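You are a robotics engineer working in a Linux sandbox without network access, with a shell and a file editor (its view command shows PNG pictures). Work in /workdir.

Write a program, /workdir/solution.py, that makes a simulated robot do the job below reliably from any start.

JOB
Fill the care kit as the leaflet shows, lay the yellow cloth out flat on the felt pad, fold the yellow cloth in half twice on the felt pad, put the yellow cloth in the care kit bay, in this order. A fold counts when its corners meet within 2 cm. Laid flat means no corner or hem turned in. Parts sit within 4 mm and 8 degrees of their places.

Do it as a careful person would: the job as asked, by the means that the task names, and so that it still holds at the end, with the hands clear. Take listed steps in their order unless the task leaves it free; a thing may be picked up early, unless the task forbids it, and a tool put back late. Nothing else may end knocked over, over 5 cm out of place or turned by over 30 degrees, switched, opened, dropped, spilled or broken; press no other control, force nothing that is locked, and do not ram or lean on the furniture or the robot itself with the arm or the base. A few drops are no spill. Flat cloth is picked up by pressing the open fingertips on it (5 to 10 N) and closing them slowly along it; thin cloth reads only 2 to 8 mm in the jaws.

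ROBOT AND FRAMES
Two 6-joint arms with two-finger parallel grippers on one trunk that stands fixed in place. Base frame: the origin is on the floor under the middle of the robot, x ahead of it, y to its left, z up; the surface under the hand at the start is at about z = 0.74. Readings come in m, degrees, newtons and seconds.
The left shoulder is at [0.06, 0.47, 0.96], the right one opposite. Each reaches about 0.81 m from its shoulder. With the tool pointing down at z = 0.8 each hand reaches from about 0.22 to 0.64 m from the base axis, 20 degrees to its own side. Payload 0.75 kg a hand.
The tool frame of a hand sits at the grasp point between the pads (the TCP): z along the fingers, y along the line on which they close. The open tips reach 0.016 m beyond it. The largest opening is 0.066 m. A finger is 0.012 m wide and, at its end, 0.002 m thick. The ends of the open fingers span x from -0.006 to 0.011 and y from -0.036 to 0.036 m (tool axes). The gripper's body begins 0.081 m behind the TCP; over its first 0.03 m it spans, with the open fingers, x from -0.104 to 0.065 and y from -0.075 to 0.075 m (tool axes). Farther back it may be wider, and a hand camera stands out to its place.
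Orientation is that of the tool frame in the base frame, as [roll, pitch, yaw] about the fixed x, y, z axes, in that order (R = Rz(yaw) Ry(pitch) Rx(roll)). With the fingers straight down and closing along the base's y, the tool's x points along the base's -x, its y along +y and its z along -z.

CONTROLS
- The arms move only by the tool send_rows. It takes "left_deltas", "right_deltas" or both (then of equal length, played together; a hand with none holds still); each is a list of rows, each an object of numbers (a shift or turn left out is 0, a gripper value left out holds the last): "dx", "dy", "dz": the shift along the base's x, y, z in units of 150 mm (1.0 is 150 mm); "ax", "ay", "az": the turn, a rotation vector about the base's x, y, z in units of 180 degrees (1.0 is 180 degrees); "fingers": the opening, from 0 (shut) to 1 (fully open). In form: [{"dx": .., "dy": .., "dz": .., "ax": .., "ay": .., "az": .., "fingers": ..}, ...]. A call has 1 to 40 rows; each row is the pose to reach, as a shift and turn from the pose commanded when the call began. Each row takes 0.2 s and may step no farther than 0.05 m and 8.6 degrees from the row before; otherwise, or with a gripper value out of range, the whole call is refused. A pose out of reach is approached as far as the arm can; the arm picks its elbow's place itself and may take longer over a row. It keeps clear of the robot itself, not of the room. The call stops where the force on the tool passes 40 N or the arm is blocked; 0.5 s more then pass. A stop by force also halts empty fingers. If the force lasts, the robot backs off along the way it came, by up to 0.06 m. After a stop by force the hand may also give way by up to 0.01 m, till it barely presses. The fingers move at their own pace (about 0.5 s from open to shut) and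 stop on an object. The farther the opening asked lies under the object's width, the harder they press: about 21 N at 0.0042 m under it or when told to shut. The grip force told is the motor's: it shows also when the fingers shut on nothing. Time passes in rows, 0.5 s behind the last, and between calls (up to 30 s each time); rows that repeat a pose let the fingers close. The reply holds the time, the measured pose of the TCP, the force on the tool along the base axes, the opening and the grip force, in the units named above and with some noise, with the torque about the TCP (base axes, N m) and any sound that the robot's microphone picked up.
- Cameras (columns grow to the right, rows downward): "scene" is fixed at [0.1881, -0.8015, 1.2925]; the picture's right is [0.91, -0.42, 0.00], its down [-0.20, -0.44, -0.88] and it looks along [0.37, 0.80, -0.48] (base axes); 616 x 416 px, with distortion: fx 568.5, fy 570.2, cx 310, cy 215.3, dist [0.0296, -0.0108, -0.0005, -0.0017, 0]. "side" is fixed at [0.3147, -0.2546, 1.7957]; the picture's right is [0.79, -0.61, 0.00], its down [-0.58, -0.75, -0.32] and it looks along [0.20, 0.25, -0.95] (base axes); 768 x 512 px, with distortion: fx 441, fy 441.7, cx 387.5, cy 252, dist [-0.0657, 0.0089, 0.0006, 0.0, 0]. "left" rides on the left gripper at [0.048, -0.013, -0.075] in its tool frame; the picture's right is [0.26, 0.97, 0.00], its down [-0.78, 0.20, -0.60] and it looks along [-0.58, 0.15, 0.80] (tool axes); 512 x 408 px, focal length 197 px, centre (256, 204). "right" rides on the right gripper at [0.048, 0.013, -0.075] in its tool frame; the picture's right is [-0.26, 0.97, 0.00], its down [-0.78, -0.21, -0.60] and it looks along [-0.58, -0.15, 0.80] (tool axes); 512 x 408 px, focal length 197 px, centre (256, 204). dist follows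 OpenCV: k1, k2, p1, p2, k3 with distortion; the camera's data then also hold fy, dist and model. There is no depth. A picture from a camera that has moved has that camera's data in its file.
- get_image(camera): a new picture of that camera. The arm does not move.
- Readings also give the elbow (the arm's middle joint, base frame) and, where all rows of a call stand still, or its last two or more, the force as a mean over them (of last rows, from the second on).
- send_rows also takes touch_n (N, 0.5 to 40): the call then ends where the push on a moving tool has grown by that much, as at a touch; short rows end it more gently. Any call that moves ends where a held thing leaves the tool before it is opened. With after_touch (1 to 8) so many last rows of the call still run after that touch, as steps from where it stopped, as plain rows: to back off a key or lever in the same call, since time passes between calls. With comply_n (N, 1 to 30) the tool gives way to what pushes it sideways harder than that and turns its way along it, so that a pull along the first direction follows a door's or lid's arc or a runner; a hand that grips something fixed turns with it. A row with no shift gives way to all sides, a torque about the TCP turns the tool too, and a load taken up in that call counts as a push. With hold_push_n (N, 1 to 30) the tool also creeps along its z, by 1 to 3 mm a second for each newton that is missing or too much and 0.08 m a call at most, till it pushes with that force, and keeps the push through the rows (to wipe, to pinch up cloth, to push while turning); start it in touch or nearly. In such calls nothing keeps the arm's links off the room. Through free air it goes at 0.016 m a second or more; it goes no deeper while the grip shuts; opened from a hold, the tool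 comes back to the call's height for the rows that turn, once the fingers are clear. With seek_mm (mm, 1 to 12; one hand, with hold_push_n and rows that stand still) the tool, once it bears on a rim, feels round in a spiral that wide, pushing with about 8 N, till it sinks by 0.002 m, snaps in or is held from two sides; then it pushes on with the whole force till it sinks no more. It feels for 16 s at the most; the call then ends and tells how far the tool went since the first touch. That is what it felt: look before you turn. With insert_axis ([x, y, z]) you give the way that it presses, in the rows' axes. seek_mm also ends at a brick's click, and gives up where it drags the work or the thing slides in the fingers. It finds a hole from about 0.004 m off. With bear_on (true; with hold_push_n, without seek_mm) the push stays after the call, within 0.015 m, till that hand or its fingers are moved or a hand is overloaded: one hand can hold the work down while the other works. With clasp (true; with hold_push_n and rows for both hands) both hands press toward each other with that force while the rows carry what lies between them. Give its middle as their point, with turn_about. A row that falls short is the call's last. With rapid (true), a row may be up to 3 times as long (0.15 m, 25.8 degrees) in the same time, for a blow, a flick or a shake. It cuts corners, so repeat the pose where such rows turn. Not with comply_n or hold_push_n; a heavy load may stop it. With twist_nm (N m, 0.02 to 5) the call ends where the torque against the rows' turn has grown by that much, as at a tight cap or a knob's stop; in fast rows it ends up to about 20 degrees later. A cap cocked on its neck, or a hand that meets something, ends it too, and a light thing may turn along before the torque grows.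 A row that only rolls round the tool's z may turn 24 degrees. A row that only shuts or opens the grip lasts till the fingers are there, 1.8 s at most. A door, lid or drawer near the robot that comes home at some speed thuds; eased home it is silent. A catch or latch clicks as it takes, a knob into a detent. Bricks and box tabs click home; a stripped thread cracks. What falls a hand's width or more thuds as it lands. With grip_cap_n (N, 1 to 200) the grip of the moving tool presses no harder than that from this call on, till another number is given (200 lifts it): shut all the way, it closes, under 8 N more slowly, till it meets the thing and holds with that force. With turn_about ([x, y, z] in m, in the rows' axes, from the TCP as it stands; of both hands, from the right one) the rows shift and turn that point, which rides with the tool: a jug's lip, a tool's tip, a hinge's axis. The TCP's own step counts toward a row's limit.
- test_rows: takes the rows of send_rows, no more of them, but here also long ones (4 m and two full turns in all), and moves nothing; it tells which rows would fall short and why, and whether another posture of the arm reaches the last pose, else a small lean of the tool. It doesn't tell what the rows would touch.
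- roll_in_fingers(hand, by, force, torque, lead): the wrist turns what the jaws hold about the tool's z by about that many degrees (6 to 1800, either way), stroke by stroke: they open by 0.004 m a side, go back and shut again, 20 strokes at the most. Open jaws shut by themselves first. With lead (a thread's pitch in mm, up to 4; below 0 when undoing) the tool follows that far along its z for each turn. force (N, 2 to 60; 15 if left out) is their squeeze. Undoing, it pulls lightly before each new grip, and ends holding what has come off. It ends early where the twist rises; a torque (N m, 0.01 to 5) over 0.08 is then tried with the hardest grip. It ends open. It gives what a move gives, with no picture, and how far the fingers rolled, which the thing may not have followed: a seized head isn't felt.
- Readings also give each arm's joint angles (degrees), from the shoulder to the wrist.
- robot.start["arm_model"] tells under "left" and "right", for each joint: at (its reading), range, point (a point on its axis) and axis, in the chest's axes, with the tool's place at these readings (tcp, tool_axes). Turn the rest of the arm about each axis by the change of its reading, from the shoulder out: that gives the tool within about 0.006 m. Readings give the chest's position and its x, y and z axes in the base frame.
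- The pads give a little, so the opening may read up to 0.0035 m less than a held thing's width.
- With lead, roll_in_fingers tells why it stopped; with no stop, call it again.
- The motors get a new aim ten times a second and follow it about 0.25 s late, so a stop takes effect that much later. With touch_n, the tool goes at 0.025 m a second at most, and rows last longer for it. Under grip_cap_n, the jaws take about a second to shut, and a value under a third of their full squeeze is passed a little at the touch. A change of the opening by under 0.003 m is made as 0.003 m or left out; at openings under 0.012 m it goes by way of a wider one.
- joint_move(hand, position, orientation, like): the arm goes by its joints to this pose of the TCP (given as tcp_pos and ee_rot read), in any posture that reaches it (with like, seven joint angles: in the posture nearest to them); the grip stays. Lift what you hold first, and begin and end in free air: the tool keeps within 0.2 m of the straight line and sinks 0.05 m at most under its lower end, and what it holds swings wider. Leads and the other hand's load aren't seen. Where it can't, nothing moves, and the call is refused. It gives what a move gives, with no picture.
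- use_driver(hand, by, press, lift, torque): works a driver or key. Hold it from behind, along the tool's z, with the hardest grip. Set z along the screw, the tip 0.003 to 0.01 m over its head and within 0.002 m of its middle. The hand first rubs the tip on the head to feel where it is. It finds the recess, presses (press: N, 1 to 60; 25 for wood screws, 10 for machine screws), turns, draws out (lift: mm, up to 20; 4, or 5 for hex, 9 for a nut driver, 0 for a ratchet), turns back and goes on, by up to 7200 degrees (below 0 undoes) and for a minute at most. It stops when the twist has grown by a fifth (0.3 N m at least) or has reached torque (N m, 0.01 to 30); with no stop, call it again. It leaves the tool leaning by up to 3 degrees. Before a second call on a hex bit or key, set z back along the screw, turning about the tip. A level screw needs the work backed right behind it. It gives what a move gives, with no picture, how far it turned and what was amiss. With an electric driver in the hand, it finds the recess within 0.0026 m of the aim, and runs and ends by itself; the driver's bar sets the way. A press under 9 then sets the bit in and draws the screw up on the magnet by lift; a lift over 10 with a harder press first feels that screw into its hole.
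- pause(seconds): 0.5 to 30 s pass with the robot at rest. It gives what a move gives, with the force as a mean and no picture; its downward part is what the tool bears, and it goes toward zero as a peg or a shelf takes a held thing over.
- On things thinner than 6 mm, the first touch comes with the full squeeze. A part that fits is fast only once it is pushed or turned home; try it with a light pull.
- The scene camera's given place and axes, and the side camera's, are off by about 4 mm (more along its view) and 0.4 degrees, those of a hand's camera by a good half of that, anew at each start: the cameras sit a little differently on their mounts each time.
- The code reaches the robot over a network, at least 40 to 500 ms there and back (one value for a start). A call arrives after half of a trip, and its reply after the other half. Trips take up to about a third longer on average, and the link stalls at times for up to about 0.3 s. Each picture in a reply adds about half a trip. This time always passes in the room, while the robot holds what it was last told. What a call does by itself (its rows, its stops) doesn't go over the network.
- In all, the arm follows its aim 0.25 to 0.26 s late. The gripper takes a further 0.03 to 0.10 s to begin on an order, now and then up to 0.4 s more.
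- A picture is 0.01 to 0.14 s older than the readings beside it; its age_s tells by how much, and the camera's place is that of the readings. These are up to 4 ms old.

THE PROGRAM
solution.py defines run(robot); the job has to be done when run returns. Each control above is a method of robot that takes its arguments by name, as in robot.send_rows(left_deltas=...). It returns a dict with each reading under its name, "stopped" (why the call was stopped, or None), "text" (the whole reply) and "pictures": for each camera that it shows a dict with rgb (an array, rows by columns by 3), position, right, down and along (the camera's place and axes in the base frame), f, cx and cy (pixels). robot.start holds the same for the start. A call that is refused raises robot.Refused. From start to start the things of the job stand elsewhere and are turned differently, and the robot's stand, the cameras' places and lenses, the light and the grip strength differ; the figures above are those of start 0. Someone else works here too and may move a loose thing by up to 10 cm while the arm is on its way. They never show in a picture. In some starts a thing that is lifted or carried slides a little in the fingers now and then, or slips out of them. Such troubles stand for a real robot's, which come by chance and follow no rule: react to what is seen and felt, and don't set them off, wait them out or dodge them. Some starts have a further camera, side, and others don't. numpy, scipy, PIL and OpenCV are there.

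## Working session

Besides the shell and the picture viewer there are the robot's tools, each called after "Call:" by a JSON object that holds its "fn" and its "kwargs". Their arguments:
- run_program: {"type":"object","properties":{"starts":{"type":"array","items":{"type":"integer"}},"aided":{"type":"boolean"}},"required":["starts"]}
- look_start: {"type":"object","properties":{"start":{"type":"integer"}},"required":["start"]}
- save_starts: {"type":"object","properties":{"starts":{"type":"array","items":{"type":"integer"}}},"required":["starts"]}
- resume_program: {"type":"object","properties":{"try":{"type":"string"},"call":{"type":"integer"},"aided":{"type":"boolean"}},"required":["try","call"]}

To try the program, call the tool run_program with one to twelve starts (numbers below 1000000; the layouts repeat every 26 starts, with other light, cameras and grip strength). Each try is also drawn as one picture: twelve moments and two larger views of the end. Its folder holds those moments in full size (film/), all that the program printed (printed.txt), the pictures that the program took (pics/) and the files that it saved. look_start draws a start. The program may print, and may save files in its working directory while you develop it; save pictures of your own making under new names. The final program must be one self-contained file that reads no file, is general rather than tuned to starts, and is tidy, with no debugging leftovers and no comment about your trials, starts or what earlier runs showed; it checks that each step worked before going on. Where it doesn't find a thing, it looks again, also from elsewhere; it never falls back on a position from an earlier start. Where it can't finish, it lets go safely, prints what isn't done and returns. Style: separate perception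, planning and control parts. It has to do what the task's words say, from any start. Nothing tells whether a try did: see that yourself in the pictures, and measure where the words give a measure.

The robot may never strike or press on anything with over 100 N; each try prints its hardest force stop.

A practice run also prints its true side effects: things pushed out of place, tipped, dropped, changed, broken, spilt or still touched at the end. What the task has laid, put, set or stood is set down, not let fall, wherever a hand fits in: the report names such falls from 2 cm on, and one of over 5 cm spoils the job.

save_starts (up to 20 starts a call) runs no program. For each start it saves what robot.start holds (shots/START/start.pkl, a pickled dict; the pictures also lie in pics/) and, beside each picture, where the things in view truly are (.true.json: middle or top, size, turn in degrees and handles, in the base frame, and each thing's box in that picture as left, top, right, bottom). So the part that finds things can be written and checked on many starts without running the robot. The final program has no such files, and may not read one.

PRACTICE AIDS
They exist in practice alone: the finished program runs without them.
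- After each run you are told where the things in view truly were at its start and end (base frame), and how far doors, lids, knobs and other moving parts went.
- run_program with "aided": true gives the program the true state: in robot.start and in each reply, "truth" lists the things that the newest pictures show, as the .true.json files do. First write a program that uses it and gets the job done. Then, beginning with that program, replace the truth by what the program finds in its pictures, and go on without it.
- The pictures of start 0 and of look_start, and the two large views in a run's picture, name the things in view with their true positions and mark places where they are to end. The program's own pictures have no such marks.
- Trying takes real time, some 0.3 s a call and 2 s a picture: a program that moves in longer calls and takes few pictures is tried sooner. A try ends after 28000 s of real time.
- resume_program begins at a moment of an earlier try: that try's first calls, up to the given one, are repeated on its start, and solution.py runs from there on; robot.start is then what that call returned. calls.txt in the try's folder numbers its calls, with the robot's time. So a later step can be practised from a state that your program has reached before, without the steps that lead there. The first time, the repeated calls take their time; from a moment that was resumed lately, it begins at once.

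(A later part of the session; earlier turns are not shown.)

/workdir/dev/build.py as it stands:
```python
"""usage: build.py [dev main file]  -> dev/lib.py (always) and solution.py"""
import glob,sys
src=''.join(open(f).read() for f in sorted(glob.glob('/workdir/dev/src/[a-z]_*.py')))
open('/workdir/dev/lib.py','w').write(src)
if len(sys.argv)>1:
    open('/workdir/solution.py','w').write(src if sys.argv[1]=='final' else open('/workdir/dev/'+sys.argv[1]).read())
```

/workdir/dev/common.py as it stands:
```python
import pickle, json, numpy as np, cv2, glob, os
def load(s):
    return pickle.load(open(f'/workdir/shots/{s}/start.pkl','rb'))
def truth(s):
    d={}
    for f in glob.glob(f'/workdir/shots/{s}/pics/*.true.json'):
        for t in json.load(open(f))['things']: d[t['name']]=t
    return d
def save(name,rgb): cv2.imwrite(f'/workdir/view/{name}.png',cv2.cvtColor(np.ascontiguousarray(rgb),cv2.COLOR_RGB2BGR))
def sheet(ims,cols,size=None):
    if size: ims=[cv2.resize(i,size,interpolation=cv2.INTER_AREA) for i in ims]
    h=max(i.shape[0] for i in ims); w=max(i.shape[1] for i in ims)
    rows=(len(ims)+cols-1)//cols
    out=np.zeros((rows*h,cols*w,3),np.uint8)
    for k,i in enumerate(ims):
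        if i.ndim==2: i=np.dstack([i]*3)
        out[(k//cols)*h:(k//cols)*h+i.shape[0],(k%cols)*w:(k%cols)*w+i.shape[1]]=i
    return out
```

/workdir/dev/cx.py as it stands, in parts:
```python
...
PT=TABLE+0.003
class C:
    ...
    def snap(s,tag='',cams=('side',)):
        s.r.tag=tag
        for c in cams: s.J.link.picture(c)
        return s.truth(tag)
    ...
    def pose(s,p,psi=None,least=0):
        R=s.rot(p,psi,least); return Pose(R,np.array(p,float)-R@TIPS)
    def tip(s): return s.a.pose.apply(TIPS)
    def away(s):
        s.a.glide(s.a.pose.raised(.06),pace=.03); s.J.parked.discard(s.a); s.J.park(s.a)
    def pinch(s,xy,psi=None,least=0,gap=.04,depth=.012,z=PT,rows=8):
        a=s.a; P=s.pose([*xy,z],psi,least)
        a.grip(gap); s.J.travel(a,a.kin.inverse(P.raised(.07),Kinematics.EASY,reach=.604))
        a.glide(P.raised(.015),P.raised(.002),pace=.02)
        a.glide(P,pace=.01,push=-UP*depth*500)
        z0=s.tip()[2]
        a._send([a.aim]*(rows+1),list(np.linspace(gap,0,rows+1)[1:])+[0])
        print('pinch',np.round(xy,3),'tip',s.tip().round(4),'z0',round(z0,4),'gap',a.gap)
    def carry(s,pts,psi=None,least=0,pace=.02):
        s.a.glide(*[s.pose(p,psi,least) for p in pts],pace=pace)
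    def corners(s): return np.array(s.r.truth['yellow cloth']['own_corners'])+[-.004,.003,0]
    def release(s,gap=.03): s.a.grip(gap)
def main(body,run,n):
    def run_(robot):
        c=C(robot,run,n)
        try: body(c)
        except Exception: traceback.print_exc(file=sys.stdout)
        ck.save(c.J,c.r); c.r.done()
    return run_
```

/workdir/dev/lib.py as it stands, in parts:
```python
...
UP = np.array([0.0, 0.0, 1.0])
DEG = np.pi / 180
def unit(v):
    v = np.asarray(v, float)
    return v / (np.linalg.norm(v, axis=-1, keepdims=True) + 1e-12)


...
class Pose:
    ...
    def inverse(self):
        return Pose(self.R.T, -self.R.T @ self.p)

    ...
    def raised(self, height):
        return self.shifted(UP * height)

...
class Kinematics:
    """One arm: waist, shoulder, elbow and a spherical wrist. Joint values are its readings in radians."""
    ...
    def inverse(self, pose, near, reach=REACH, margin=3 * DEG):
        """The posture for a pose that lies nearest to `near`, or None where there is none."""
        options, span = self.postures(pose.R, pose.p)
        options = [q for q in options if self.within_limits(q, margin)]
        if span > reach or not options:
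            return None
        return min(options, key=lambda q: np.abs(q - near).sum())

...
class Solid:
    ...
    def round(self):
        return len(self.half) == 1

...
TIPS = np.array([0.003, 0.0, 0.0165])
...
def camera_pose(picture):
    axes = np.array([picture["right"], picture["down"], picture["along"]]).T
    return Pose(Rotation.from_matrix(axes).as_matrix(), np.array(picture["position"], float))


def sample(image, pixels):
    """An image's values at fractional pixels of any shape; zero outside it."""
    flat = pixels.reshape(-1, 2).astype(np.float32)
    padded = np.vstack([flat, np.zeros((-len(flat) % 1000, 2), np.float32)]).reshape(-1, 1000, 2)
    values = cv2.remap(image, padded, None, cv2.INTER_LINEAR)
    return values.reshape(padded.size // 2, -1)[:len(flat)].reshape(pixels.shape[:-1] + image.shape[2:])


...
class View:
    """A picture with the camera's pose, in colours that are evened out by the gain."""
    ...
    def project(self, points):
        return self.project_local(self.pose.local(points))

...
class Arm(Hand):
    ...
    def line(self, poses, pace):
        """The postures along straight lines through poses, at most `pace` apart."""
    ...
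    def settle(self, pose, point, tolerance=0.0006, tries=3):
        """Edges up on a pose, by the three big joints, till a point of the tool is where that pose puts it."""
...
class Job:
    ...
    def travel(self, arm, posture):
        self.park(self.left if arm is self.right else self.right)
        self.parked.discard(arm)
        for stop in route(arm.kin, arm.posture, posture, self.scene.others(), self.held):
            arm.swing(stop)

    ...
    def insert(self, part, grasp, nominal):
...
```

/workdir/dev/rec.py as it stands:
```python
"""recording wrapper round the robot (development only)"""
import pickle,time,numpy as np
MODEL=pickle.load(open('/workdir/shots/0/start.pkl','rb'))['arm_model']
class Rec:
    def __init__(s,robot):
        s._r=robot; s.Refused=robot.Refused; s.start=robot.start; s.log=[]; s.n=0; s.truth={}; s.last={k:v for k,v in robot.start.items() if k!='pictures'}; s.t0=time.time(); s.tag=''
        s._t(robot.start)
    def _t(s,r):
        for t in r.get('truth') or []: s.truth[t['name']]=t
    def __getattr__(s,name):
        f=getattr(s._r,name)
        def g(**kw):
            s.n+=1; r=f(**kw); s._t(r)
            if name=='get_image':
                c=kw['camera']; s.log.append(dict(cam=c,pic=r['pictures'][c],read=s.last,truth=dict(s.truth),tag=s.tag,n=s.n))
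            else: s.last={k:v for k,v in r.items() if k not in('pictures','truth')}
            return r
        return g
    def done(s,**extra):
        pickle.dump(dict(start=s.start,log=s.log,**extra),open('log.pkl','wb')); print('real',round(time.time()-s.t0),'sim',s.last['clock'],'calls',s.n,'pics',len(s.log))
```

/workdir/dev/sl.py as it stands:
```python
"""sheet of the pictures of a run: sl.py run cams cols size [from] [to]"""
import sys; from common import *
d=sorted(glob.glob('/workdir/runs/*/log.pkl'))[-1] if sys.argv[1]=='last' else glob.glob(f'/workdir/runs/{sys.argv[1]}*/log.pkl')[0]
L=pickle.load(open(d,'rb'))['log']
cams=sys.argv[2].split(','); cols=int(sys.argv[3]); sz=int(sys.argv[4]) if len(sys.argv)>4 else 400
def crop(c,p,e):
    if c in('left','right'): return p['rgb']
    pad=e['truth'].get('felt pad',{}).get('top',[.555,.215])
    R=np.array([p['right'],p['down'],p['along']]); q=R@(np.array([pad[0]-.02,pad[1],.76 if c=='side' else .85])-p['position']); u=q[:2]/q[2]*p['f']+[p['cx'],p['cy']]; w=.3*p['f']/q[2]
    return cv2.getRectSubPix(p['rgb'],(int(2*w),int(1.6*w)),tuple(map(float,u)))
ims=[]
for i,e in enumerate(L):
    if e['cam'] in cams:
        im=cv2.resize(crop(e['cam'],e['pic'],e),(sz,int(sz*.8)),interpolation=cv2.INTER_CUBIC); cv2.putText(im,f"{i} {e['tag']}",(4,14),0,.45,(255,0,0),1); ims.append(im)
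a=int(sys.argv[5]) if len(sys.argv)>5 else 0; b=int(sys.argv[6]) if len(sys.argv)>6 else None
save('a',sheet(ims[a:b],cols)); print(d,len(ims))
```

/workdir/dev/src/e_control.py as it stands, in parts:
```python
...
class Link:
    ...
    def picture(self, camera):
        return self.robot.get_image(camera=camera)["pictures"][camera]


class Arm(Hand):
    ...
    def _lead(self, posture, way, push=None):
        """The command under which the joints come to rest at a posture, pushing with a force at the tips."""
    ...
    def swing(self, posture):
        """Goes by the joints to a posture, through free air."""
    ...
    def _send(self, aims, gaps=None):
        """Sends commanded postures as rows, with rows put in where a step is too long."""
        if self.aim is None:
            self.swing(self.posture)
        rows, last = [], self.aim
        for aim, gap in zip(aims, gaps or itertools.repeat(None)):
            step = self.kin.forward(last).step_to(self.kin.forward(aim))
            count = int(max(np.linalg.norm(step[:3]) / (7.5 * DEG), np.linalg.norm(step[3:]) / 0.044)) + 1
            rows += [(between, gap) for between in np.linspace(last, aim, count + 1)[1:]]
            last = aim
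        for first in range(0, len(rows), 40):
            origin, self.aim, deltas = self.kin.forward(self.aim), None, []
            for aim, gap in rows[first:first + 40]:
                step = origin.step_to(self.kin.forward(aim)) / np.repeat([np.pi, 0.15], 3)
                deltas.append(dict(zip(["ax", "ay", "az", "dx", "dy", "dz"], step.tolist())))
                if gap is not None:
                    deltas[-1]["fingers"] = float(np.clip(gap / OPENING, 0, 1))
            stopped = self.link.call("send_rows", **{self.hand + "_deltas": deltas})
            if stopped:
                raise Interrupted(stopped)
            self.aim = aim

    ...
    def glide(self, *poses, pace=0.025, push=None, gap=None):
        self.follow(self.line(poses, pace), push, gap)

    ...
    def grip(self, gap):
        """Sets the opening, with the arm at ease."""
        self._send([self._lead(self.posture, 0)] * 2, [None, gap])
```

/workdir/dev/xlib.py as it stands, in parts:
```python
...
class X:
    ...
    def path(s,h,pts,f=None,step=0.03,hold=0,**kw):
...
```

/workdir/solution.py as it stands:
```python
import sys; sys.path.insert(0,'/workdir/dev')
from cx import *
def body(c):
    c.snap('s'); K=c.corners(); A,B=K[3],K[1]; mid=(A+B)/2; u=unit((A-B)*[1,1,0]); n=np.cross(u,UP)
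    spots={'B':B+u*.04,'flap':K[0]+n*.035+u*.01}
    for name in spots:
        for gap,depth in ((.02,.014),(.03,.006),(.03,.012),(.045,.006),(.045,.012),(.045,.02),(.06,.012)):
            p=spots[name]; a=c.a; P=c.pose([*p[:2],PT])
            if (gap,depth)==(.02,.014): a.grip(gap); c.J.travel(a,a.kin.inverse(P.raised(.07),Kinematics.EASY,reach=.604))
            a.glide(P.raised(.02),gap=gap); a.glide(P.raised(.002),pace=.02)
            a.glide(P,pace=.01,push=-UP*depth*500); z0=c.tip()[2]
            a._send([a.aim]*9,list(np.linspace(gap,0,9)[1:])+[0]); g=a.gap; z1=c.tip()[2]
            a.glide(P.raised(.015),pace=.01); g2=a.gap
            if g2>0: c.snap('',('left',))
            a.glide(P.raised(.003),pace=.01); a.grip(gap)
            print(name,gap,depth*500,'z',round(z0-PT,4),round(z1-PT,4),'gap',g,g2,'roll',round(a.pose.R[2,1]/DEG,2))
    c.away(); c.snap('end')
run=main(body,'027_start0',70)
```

View /workdir/view/a.png

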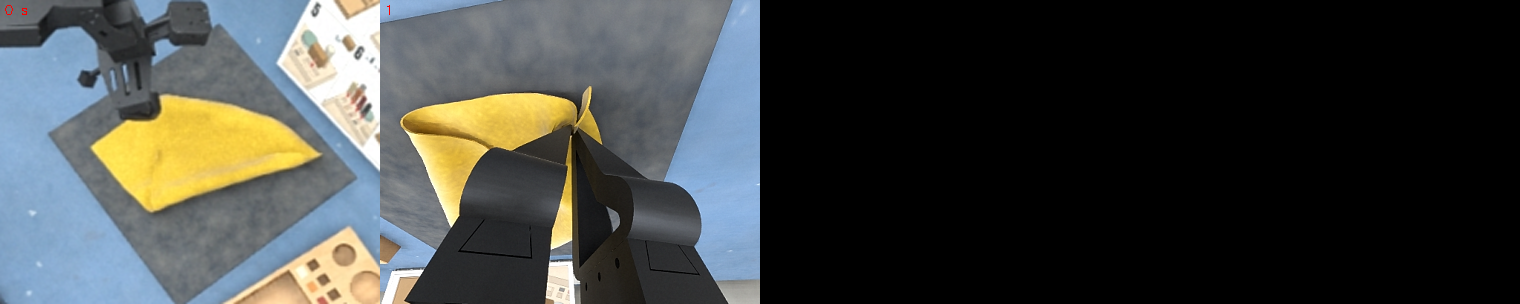

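```bash
cd /workdir; python - <<'E'
s=open('/workdir/dev/src/e_control.py').read()
s=s.replace("""        if self.aim is None:
            self.swing(self.posture)
""","""        if self.aim is None:
            self.aim = self._lead(self.posture, 0)
""")
open('/workdir/dev/src/e_control.py','w').write(s)
E
cat > dev/m_c1.py <<'E'
import sys; sys.path.insert(0,'/workdir/dev')
from cx import *
def body(c):
    a=c.a
    for name in ('flap','mid','B'):
        for gap,depth in ((.03,.006),(.03,.014),(.045,.006),(.045,.014),(.06,.014)):
            c.J.link.picture('side'); K=c.corners(); A,B=K[3],K[1]; mid=(A+B)/2; u=unit((A-B)*[1,1,0]); n=np.cross(u,UP)
            p={'B':B+u*.05,'flap':K[0]+n*.035+u*.01,'mid':mid-n*.05}[name]; P=c.pose([*p[:2],PT])
            try:
                a.glide(a.pose.raised(.03),gap=gap); a.swing(a.kin.inverse(P.raised(.05),Kinematics.EASY,reach=.604))
                a.glide(P.raised(.002),pace=.02)
                a.glide(P,pace=.01,push=-UP*depth*500); z0=c.tip()[2]; roll=a.pose.R[2,1]/DEG
                a._send([a.aim]*9,list(np.linspace(gap,0,9)[1:])+[0]); g=a.gap; z1=c.tip()[2]
                a.glide(P.raised(.025),pace=.01); g2=a.gap
                c.r.tag=f'{name} {gap} {depth*500}'; c.J.link.picture('left')
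                a.glide(P.raised(.003),pace=.01); a.grip(gap)
                print(name,gap,depth*500,'z',round(z0-PT,4),round(z1-PT,4),'gap',g,g2,'roll',round(roll,2))
            except Interrupted as e: print(name,gap,depth*500,str(e)[:50]); a.grip(gap)
    c.away(); c.snap('end')
run=main(body,'027_start0',70)
E
python dev/build.py m_c1.py
```

```text
(no output)
```

Call:
{"fn": "resume_program", "kwargs": {"try": "027_start0", "call": 70, "aided": true}}

```text
start 0: the program ran to its end; ended at 307 s after 142 calls; force stops 0; side effects: none; picture: runs/030_start0/film.png
truly, at the start (base frame, m): care kit tray middle [0.501, -0.112, 0.753], turned -95.0 degrees; small oil bottle middle [0.746, -0.207, 0.783], turned -114.0 degrees; beeswax tin middle [0.707, -0.355, 0.752], turned -89.0 degrees; round wax dauber middle [0.672, -0.287, 0.776], turned -94.0 degrees; cork rubbing block middle [0.628, -0.389, 0.756], turned -110.0 degrees; cream filler stick middle [0.456, -0.35, 0.774], turned -77.0 degrees; orange filler stick middle [0.485, -0.291, 0.774], turned -77.0 degrees; red filler stick middle [0.496, -0.34, 0.774], turned -77.0 degrees; black filler stick middle [0.444, -0.301, 0.774], turned -77.0 degrees; yellow cloth middle [0.54, 0.24, 0.763], its own corners [[0.505, 0.229, 0.744], [0.56, 0.159, 0.744], [0.48, 0.21, 0.769], [0.612, 0.332, 0.748]], 20% lying open; felt pad top [0.555, 0.215, 0.743], turned -90.0 degrees; care kit bay top [0.448, -0.107, 0.746], turned -95.0 degrees; wax stick block middle [0.47, -0.32, 0.749], turned -77.0 degrees
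truly, at the end (base frame, m): care kit tray middle [0.501, -0.112, 0.753], turned -95.0 degrees; small oil bottle middle [0.746, -0.207, 0.783], turned -114.0 degrees; beeswax tin middle [0.707, -0.355, 0.752], turned -89.0 degrees; round wax dauber middle [0.672, -0.287, 0.776], turned -94.0 degrees; cork rubbing block middle [0.628, -0.389, 0.756], turned -110.0 degrees; cream filler stick middle [0.456, -0.35, 0.774], turned -77.0 degrees; orange filler stick middle [0.485, -0.291, 0.774], turned -77.0 degrees; red filler stick middle [0.496, -0.34, 0.774], turned -77.0 degrees; black filler stick middle [0.444, -0.301, 0.774], turned -77.0 degrees; yellow cloth middle [0.575, 0.247, 0.751], its own corners [[0.521, 0.306, 0.749], [0.468, 0.352, 0.744], [0.556, 0.233, 0.744], [0.69, 0.105, 0.765]], 50% lying open; felt pad top [0.555, 0.215, 0.743], turned -90.0 degrees; care kit bay top [0.448, -0.107, 0.746], turned -95.0 degrees; wax stick block middle [0.47, -0.32, 0.749], turned -77.0 degrees
flap 0.03 3.0 stopped in row 3 (left hand): the held thing left 
flap 0.03 7.0 z 0.0016 0.0016 gap 0.0 0.0 roll 0.07
flap 0.045 3.0 z 0.0016 0.0017 gap 0.0096 0.0096 roll -0.14
flap 0.045 7.0 z 0.0017 0.0016 gap 0.0092 0.0088 roll -0.08
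flap 0.06 7.0 stopped in row 4 (left hand): the held thing left 
mid 0.03 3.0 stopped in row 3 (left hand): the held thing left 
mid 0.03 7.0 z 0.0008 0.001 gap 0.0016 0.0016 roll -0.08
mid 0.045 3.0 z 0.0012 0.0008 gap 0.0026 0.0024 roll 0.0
mid 0.045 7.0 z 0.0007 0.0009 gap 0.0022 0.0022 roll 0.01
mid 0.06 7.0 stopped in row 7 (left hand): the held thing left 
B 0.03 3.0 z 0.0004 0.0006 gap 0.0 0.0 roll -0.08
B 0.03 7.0 z 0.0005 0.0003 gap 0.0 0.0 roll -0.01
B 0.045 3.0 z 0.0007 0.0006 gap 0.0022 0.0022 roll 0.01
B 0.045 7.0 z 0.0002 0.0003 gap 0.0064 0.0022 roll 0.08
B 0.06 7.0 z 0.0003 0.0002 gap 0.008 0.0024 roll 0.01
end [[521, 306, 749], [468, 352, 744], [556, 233, 744], [690, 105, 765]] top 0.777 open 0.5
checkpoint  call 212
real 445 sim 307.2 calls 212 pics 27
```

```bash
cd /workdir/dev; python sl.py last left 5 320
```

```text
/workdir/runs/030_start0/log.pkl 11
```

View /workdir/view/a.png

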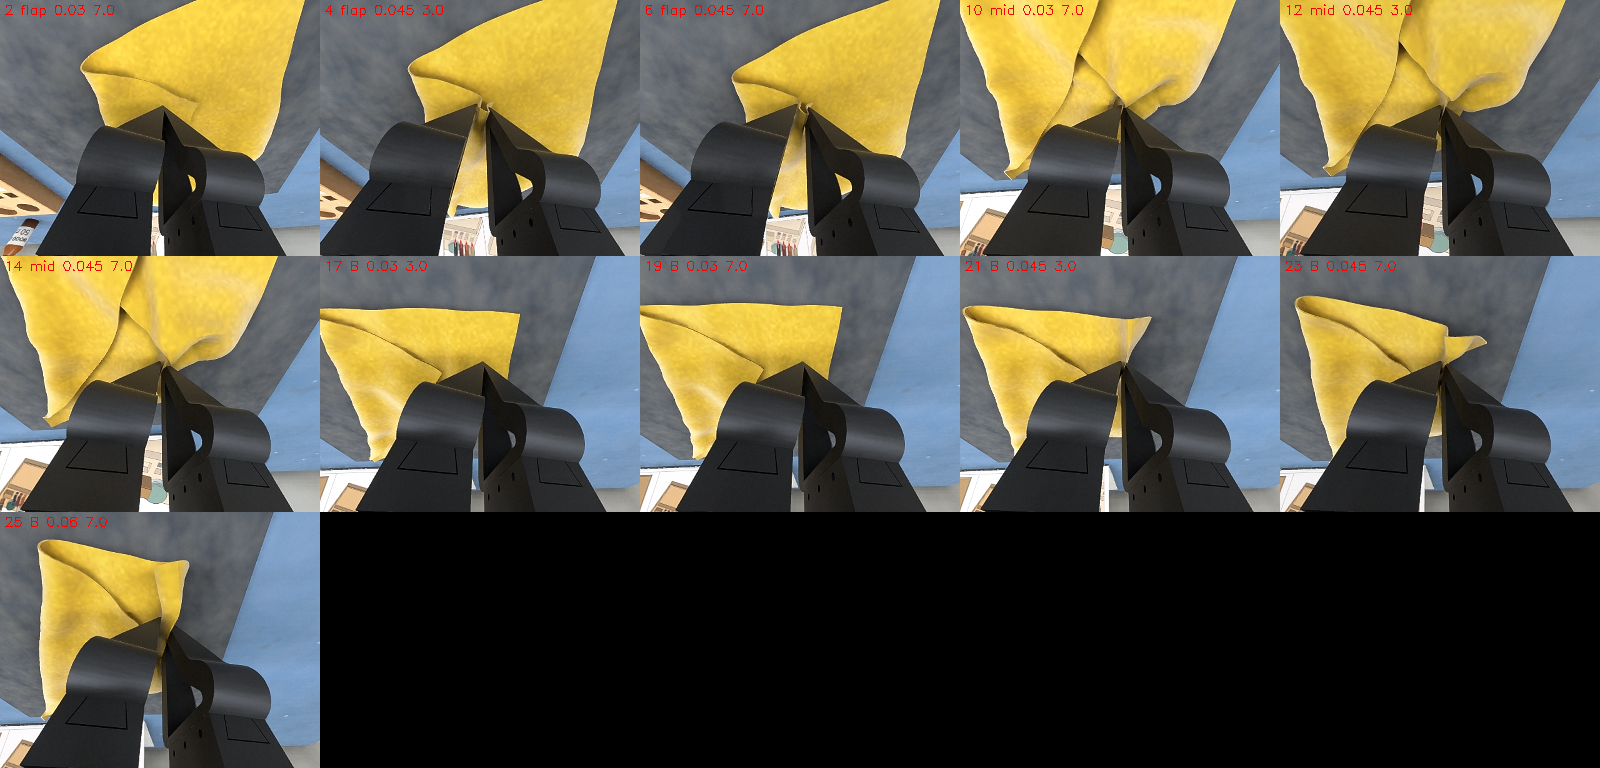

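```bash
cd /workdir; python - <<'E'
s=open('/workdir/dev/cx.py').read()
s=s.replace("        a._send([a.aim]*(rows+1),list(np.linspace(gap,0,rows+1)[1:])+[0])\n","        s.shut(rows)\n")
s=s.replace("    def release(s","""    def shut(s,rows=8):
        a=s.a; aim=a.aim
        for k in range(4):
            n=max(1,int(a.gap/.005))
            try: a._send([aim]*(n+1),list(np.linspace(a.gap,0,n+1)[1:])+[0]); return
            except Interrupted as e: print('  int',a.gap,round(s.tip()[2]-PT,4))
    def release(s""")
open('/workdir/dev/cx.py','w').write(s)
E
cat > dev/m_c1.py <<'E'
import sys; sys.path.insert(0,'/workdir/dev')
from cx import *
def body(c):
    a=c.a
    for turn in (90,0):
        for h in (.007,.005,.003):
            gap=.055
            c.J.link.picture('side'); K=c.corners(); A,B=K[3],K[1]; mid=(A+B)/2; u=unit((A-B)*[1,1,0]); n=unit([-.53,-.85,0])
            p=K[0]+n*(.022 if turn else .015); psi=np.degrees(np.arctan2(n[1],n[0]))+180 if turn else -32
            P=c.pose([*p[:2],PT+h],psi)
            try:
                a.glide(a.pose.raised(.03),gap=gap); a.swing(a.kin.inverse(P.raised(.05),Kinematics.EASY,reach=.604))
                a.glide(P.raised(.01),P,pace=.02); a.settle(P,TIPS,.0004); z0=c.tip()[2]
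                c.r.tag=f'{turn} {h}'; c.J.link.picture('left')
                c.shut(); g=a.gap; z1=c.tip()[2]
                a.glide(P.raised(.03),pace=.01); g2=a.gap
                c.J.link.picture('left'); print(turn,h,'z',round(z0-PT,4),round(z1-PT,4),'gap',g,g2,c.corners()[0].round(3),K[0].round(3))
                a.glide(P.raised(.003),pace=.01); a.grip(gap)
            except Interrupted as e: print(turn,h,str(e)[:50]); a.grip(gap)
    c.away(); c.snap('end')
run=main(body,'027_start0',70)
E
python dev/build.py m_c1.py
```

```text
(no output)
```

Call:
{"fn": "resume_program", "kwargs": {"try": "027_start0", "call": 70, "aided": true}}

```text
start 0: the program ran to its end; ended at 223 s after 75 calls; force stops 0; side effects: none; picture: runs/031_start0/film.png
truly, at the start (base frame, m): care kit tray middle [0.501, -0.112, 0.753], turned -95.0 degrees; small oil bottle middle [0.746, -0.207, 0.783], turned -114.0 degrees; beeswax tin middle [0.707, -0.355, 0.752], turned -89.0 degrees; round wax dauber middle [0.672, -0.287, 0.776], turned -94.0 degrees; cork rubbing block middle [0.628, -0.389, 0.756], turned -110.0 degrees; cream filler stick middle [0.456, -0.35, 0.774], turned -77.0 degrees; orange filler stick middle [0.485, -0.291, 0.774], turned -77.0 degrees; red filler stick middle [0.496, -0.34, 0.774], turned -77.0 degrees; black filler stick middle [0.444, -0.301, 0.774], turned -77.0 degrees; yellow cloth middle [0.54, 0.24, 0.763], its own corners [[0.505, 0.229, 0.744], [0.56, 0.159, 0.744], [0.48, 0.21, 0.769], [0.612, 0.332, 0.748]], 20% lying open; felt pad top [0.555, 0.215, 0.743], turned -90.0 degrees; care kit bay top [0.448, -0.107, 0.746], turned -95.0 degrees; wax stick block middle [0.47, -0.32, 0.749],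 turned -77.0 degrees
truly, at the end (base frame, m): care kit tray middle [0.501, -0.112, 0.753], turned -95.0 degrees; small oil bottle middle [0.746, -0.207, 0.783], turned -114.0 degrees; beeswax tin middle [0.707, -0.355, 0.752], turned -89.0 degrees; round wax dauber middle [0.672, -0.287, 0.776], turned -94.0 degrees; cork rubbing block middle [0.628, -0.389, 0.756], turned -110.0 degrees; cream filler stick middle [0.456, -0.35, 0.774], turned -77.0 degrees; orange filler stick middle [0.485, -0.291, 0.774], turned -77.0 degrees; red filler stick middle [0.496, -0.34, 0.774], turned -77.0 degrees; black filler stick middle [0.444, -0.301, 0.774], turned -77.0 degrees; yellow cloth middle [0.559, 0.22, 0.75], its own corners [[0.47, 0.247, 0.758], [0.422, 0.335, 0.744], [0.564, 0.214, 0.744], [0.709, 0.155, 0.747]], 57% lying open; felt pad top [0.555, 0.215, 0.743], turned -90.0 degrees; care kit bay top [0.448, -0.107, 0.746], turned -95.0 degrees; wax stick block middle [0.47, -0.32, 0.749], turned -77.0 degrees
90 0.007 z 0.0069 0.0072 gap 0.002 0.002 [0.502 0.261 0.786] [0.501 0.262 0.755]
90 0.005 z 0.0046 0.0065 gap 0.0018 0.0018 [0.494 0.264 0.771] [0.492 0.266 0.755]
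90 0.003 z 0.0038 0.0043 gap 0.0018 0.0018 [0.484 0.266 0.782] [0.485 0.265 0.757]
0 0.007 z 0.0068 0.0069 gap 0.0016 0.0016 [0.466 0.259 0.781] [0.479 0.267 0.758]
0 0.005 z 0.005 0.0047 gap 0.0016 0.0016 [0.465 0.249 0.787] [0.471 0.262 0.758]
0 0.003 z 0.0033 0.0036 gap 0.0016 0.0016 [0.463 0.242 0.786] [0.467 0.256 0.757]
end [[470, 247, 758], [422, 335, 744], [564, 214, 744], [709, 155, 747]] top 0.771 open 0.57
checkpoint  call 145
real 229 sim 223.1 calls 145 pics 19
```

```bash
cd /workdir/dev; python sl.py last left 4 400
```

```text
/workdir/runs/031_start0/log.pkl 12
```

View /workdir/view/a.png

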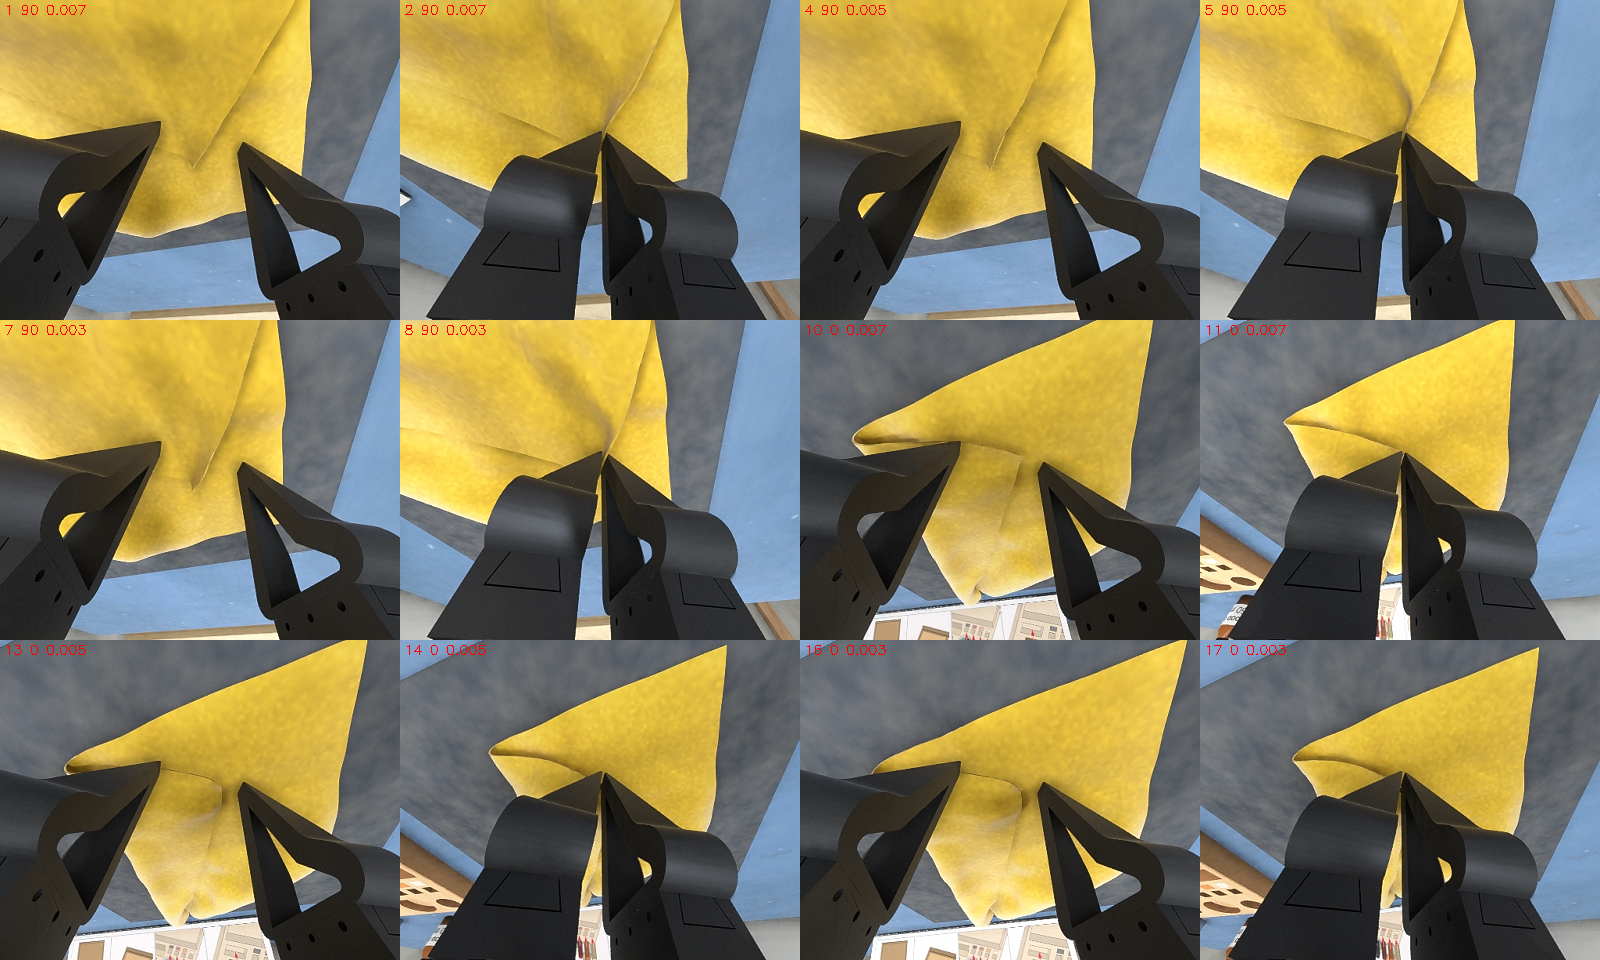

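```bash
cd /workdir; python - <<'E'
s=open('/workdir/dev/cx.py').read()
s=s.replace("    def release(s","""    def nip(s,xy,h=.004,psi=None,gap=.055,least=0):
        a=s.a; P=s.pose([*xy,PT+h],psi,least)
        a.grip(gap); s.J.travel(a,a.kin.inverse(P.raised(.07),Kinematics.EASY,reach=.604))
        a.glide(P.raised(.012),P,pace=.02); a.settle(P,TIPS,.0006,2); s.shut(); print('nip',np.round(xy,3),'z',round(s.tip()[2]-PT,4),'gap',a.gap)
    def release(s""")
open('/workdir/dev/cx.py','w').write(s)
E
cat > dev/m_c1.py <<'E'
import sys; sys.path.insert(0,'/workdir/dev')
from cx import *
def body(c):
    a=c.a; K=c.corners(); n=unit([-.53,-.85,0]); p=K[0]+n*.015
    c.nip(p[:2],psi=-32)
    c.carry([[*p[:2],.78],[.47,.19,.83],[.43,.11,.79]],psi=-32); c.snap('open',('side',))
    c.carry([[.37,.05,.79]],psi=-32); c.snap('drag',('side',))
    c.carry([[.31,.0,.79]],psi=-32); c.snap('drag',('side',))
    c.carry([[.27,-.03,.79]],psi=-32); c.snap('drag',('side',))
    c.carry([[.27,-.03,.755]],psi=-32)
    c.release(); c.away(); c.snap('end',('side',))
run=main(body,'027_start0',70)
E
python dev/build.py m_c1.py
```

```text
(no output)
```

Call:
{"fn": "resume_program", "kwargs": {"try": "027_start0", "call": 70, "aided": true}}

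```text
start 0: the program ran to its end; ended at 133 s after 20 calls; force stops 0; side effects: none; picture: runs/032_start0/film.png
truly, at the start (base frame, m): care kit tray middle [0.501, -0.112, 0.753], turned -95.0 degrees; small oil bottle middle [0.746, -0.207, 0.783], turned -114.0 degrees; beeswax tin middle [0.707, -0.355, 0.752], turned -89.0 degrees; round wax dauber middle [0.672, -0.287, 0.776], turned -94.0 degrees; cork rubbing block middle [0.628, -0.389, 0.756], turned -110.0 degrees; cream filler stick middle [0.456, -0.35, 0.774], turned -77.0 degrees; orange filler stick middle [0.485, -0.291, 0.774], turned -77.0 degrees; red filler stick middle [0.496, -0.34, 0.774], turned -77.0 degrees; black filler stick middle [0.444, -0.301, 0.774], turned -77.0 degrees; yellow cloth middle [0.54, 0.24, 0.763], its own corners [[0.505, 0.229, 0.744], [0.56, 0.159, 0.744], [0.48, 0.21, 0.769], [0.612, 0.332, 0.748]], 20% lying open; felt pad top [0.555, 0.215, 0.743], turned -90.0 degrees; care kit bay top [0.448, -0.107, 0.746], turned -95.0 degrees; wax stick block middle [0.47, -0.32, 0.749], turned -77.0 degrees
truly, at the end (base frame, m): care kit tray middle [0.41, -0.11, 0.753], turned -95.0 degrees; small oil bottle middle [0.746, -0.207, 0.783], turned -114.0 degrees; beeswax tin middle [0.707, -0.355, 0.752], turned -89.0 degrees; round wax dauber middle [0.672, -0.287, 0.776], turned -94.0 degrees; cork rubbing block middle [0.628, -0.389, 0.756], turned -110.0 degrees; cream filler stick middle [0.456, -0.35, 0.774], turned -77.0 degrees; orange filler stick middle [0.485, -0.291, 0.774], turned -77.0 degrees; red filler stick middle [0.496, -0.34, 0.774], turned -77.0 degrees; black filler stick middle [0.444, -0.301, 0.774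], turned -77.0 degrees; yellow cloth middle [0.563, 0.216, 0.75], its own corners [[0.499, 0.252, 0.751], [0.422, 0.334, 0.744], [0.564, 0.214, 0.744], [0.704, 0.091, 0.766]], 60% lying open; felt pad top [0.555, 0.215, 0.743], turned -90.0 degrees; care kit bay top [0.356, -0.105, 0.746], turned -95.0 degrees; wax stick block middle [0.47, -0.32, 0.749], turned -77.0 degrees
nip [0.493 0.249] z 0.004 gap 0.0
open [[499, 252, 751], [422, 334, 744], [564, 214, 744], [704, 91, 766]] top 0.772 open 0.6
drag [[499, 252, 751], [422, 334, 744], [564, 214, 744], [704, 91, 766]] top 0.772 open 0.6
drag [[499, 252, 751], [422, 334, 744], [564, 214, 744], [704, 91, 766]] top 0.772 open 0.6
drag [[499, 252, 751], [422, 334, 744], [564, 214, 744], [704, 91, 766]] top 0.772 open 0.6
end [[499, 252, 751], [422, 334, 744], [564, 214, 744], [704, 91, 766]] top 0.772 open 0.6
checkpoint  call 90
real 47 sim 132.5 calls 90 pics 5
```

```bash
cd /workdir/dev; sed -i 's/w=.3\*p/w=.36*p/' sl.py; python sl.py last side 3 440
```

```text
/workdir/runs/032_start0/log.pkl 5
```

View /workdir/view/a.png

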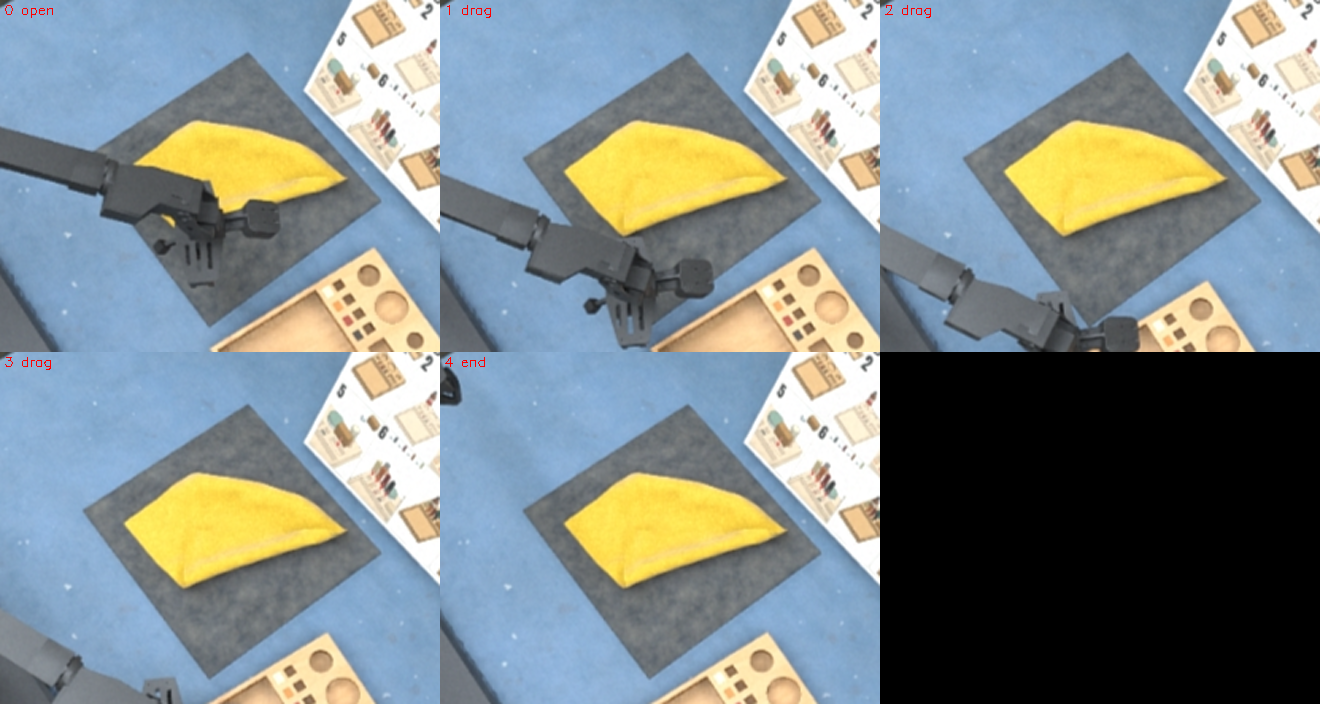

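```bash
cd /workdir; cat > dev/m_c1.py <<'E'
import sys; sys.path.insert(0,'/workdir/dev')
from cx import *
def body(c):
    a=c.a; K=c.corners(); n=unit([-.53,-.85,0]); p=K[0]+n*.022; psi=58
    c.nip(p[:2],psi=psi)
    c.carry([[*p[:2],.78],[.47,.19,.83],[.43,.11,.79]],psi=psi); c.snap('open',('side',))
    c.carry([[.36,.07,.79]],psi=psi); c.snap('drag',('side',))
    c.carry([[.29,.04,.79]],psi=psi); c.snap('drag',('side',))
    c.carry([[.24,.02,.79]],psi=psi); c.snap('drag',('side',))
    c.carry([[.24,.02,.755]],psi=psi)
    c.release(); c.away(); c.snap('end',('side',))
run=main(body,'027_start0',70)
E
python dev/build.py m_c1.py
```

```text
(no output)
```

Call:
{"fn": "resume_program", "kwargs": {"try": "027_start0", "call": 70, "aided": true}}

```text
start 0: the program ran to its end; ended at 133 s after 20 calls; force stops 0; side effects: none; picture: runs/033_start0/film.png
truly, at the start (base frame, m): care kit tray middle [0.501, -0.112, 0.753], turned -95.0 degrees; small oil bottle middle [0.746, -0.207, 0.783], turned -114.0 degrees; beeswax tin middle [0.707, -0.355, 0.752], turned -89.0 degrees; round wax dauber middle [0.672, -0.287, 0.776], turned -94.0 degrees; cork rubbing block middle [0.628, -0.389, 0.756], turned -110.0 degrees; cream filler stick middle [0.456, -0.35, 0.774], turned -77.0 degrees; orange filler stick middle [0.485, -0.291, 0.774], turned -77.0 degrees; red filler stick middle [0.496, -0.34, 0.774], turned -77.0 degrees; black filler stick middle [0.444, -0.301, 0.774], turned -77.0 degrees; yellow cloth middle [0.54, 0.24, 0.763], its own corners [[0.505, 0.229, 0.744], [0.56, 0.159, 0.744], [0.48, 0.21, 0.769], [0.612, 0.332, 0.748]], 20% lying open; felt pad top [0.555, 0.215, 0.743], turned -90.0 degrees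; care kit bay top [0.448, -0.107, 0.746], turned -95.0 degrees; wax stick block middle [0.47, -0.32, 0.749], turned -77.0 degrees
truly, at the end (base frame, m): care kit tray middle [0.501, -0.112, 0.753], turned -95.0 degrees; small oil bottle middle [0.746, -0.207, 0.783], turned -114.0 degrees; beeswax tin middle [0.707, -0.355, 0.752], turned -89.0 degrees; round wax dauber middle [0.672, -0.287, 0.776], turned -94.0 degrees; cork rubbing block middle [0.628, -0.389, 0.756], turned -110.0 degrees; cream filler stick middle [0.456, -0.35, 0.774], turned -77.0 degrees; orange filler stick middle [0.485, -0.291, 0.774], turned -77.0 degrees; red filler stick middle [0.496, -0.34, 0.774], turned -77.0 degrees; black filler stick middle [0.444, -0.301, 0.774], turned -77.0 degrees; yellow cloth middle [0.378, 0.093, 0.745], its own corners [[0.255, 0.015, 0.78], [0.26, 0.235, 0.741], [0.534, 0.204, 0.744], [0.495, 0.017, 0.742]], 84% lying open; felt pad top [0.555, 0.215, 0.743], turned -90.0 degrees; care kit bay top [0.448, -0.107, 0.746], turned -95.0 degrees; wax stick block middle [0.47, -0.32, 0.749], turned -77.0 degrees
nip [0.489 0.243] z 0.0055 gap 0.002
open [[444, 128, 800], [413, 327, 744], [564, 214, 744], [679, 144, 750]] top 0.8 open 0.7
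drag [[375, 87, 795], [361, 286, 741], [564, 213, 744], [612, 93, 748]] top 0.795 open 0.77
drag [[305, 55, 796], [299, 252, 741], [565, 213, 744], [544, 37, 750]] top 0.796 open 0.84
drag [[254, 38, 796], [260, 234, 741], [534, 204, 744], [495, 17, 742]] top 0.796 open 0.82
end [[255, 15, 780], [260, 235, 741], [534, 204, 744], [495, 17, 742]] top 0.78 open 0.84
checkpoint  call 90
real 65 sim 132.7 calls 90 pics 5
```

```bash
cd /workdir/dev; python sl.py last side 3 440
```

```text
/workdir/runs/033_start0/log.pkl 5
```

View /workdir/view/a.png

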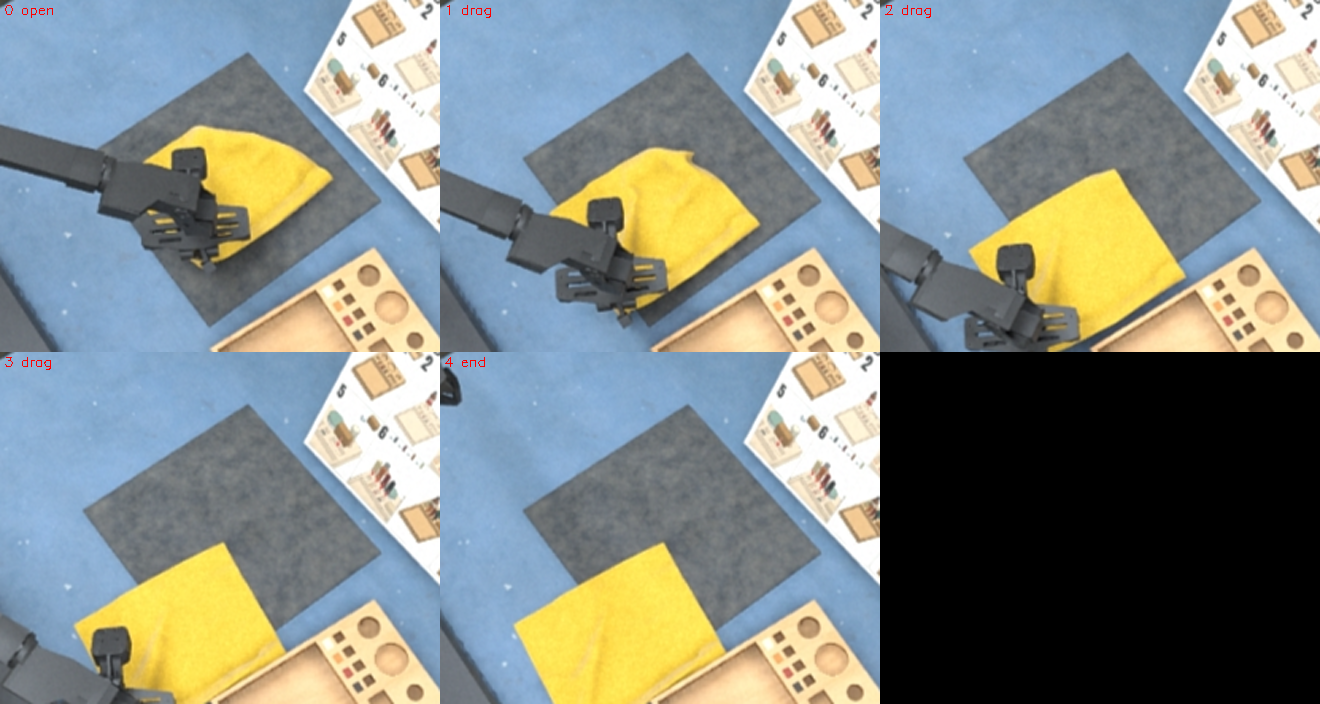

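```bash
cd /workdir/dev; cat > t22.py <<'E'
from common import *; from lib import *
ims=[]
for s in (0,1,3,9,13,17,22,23):
    S=load(s); t=truth(s)
    xs=np.arange(.95,0.1,-.0025); ys=np.arange(.95,-.75,-.0025)
    G=np.dstack([*np.meshgrid(xs,ys,indexing='ij'),np.full((len(xs),len(ys)),.74)])
    cam='side' if 'side' in S['pictures'] else 'scene'
    p=S['pictures'][cam]; v=View(p,camera_pose(p),np.ones(3))
    im=sample(v.rgb,v.project(G)).astype(np.uint8).copy()
    for x in (.2,.3,.7): cv2.line(im,(0,int((.95-x)/.0025)),(679,int((.95-x)/.0025)),(255,0,0),1)
    for y in (.8,.6,.4,0,-.4): cv2.line(im,(int((.95-y)/.0025),0),(int((.95-y)/.0025),339),(255,0,0),1)
    cv2.putText(im,f'{s} {cam}',(4,14),0,.5,(255,0,0),1); ims.append(im)
save('a',cv2.resize(sheet(ims,2),None,fx=.85,fy=.85,interpolation=cv2.INTER_AREA))
E
python t22.py
```

```text
(no output)
```

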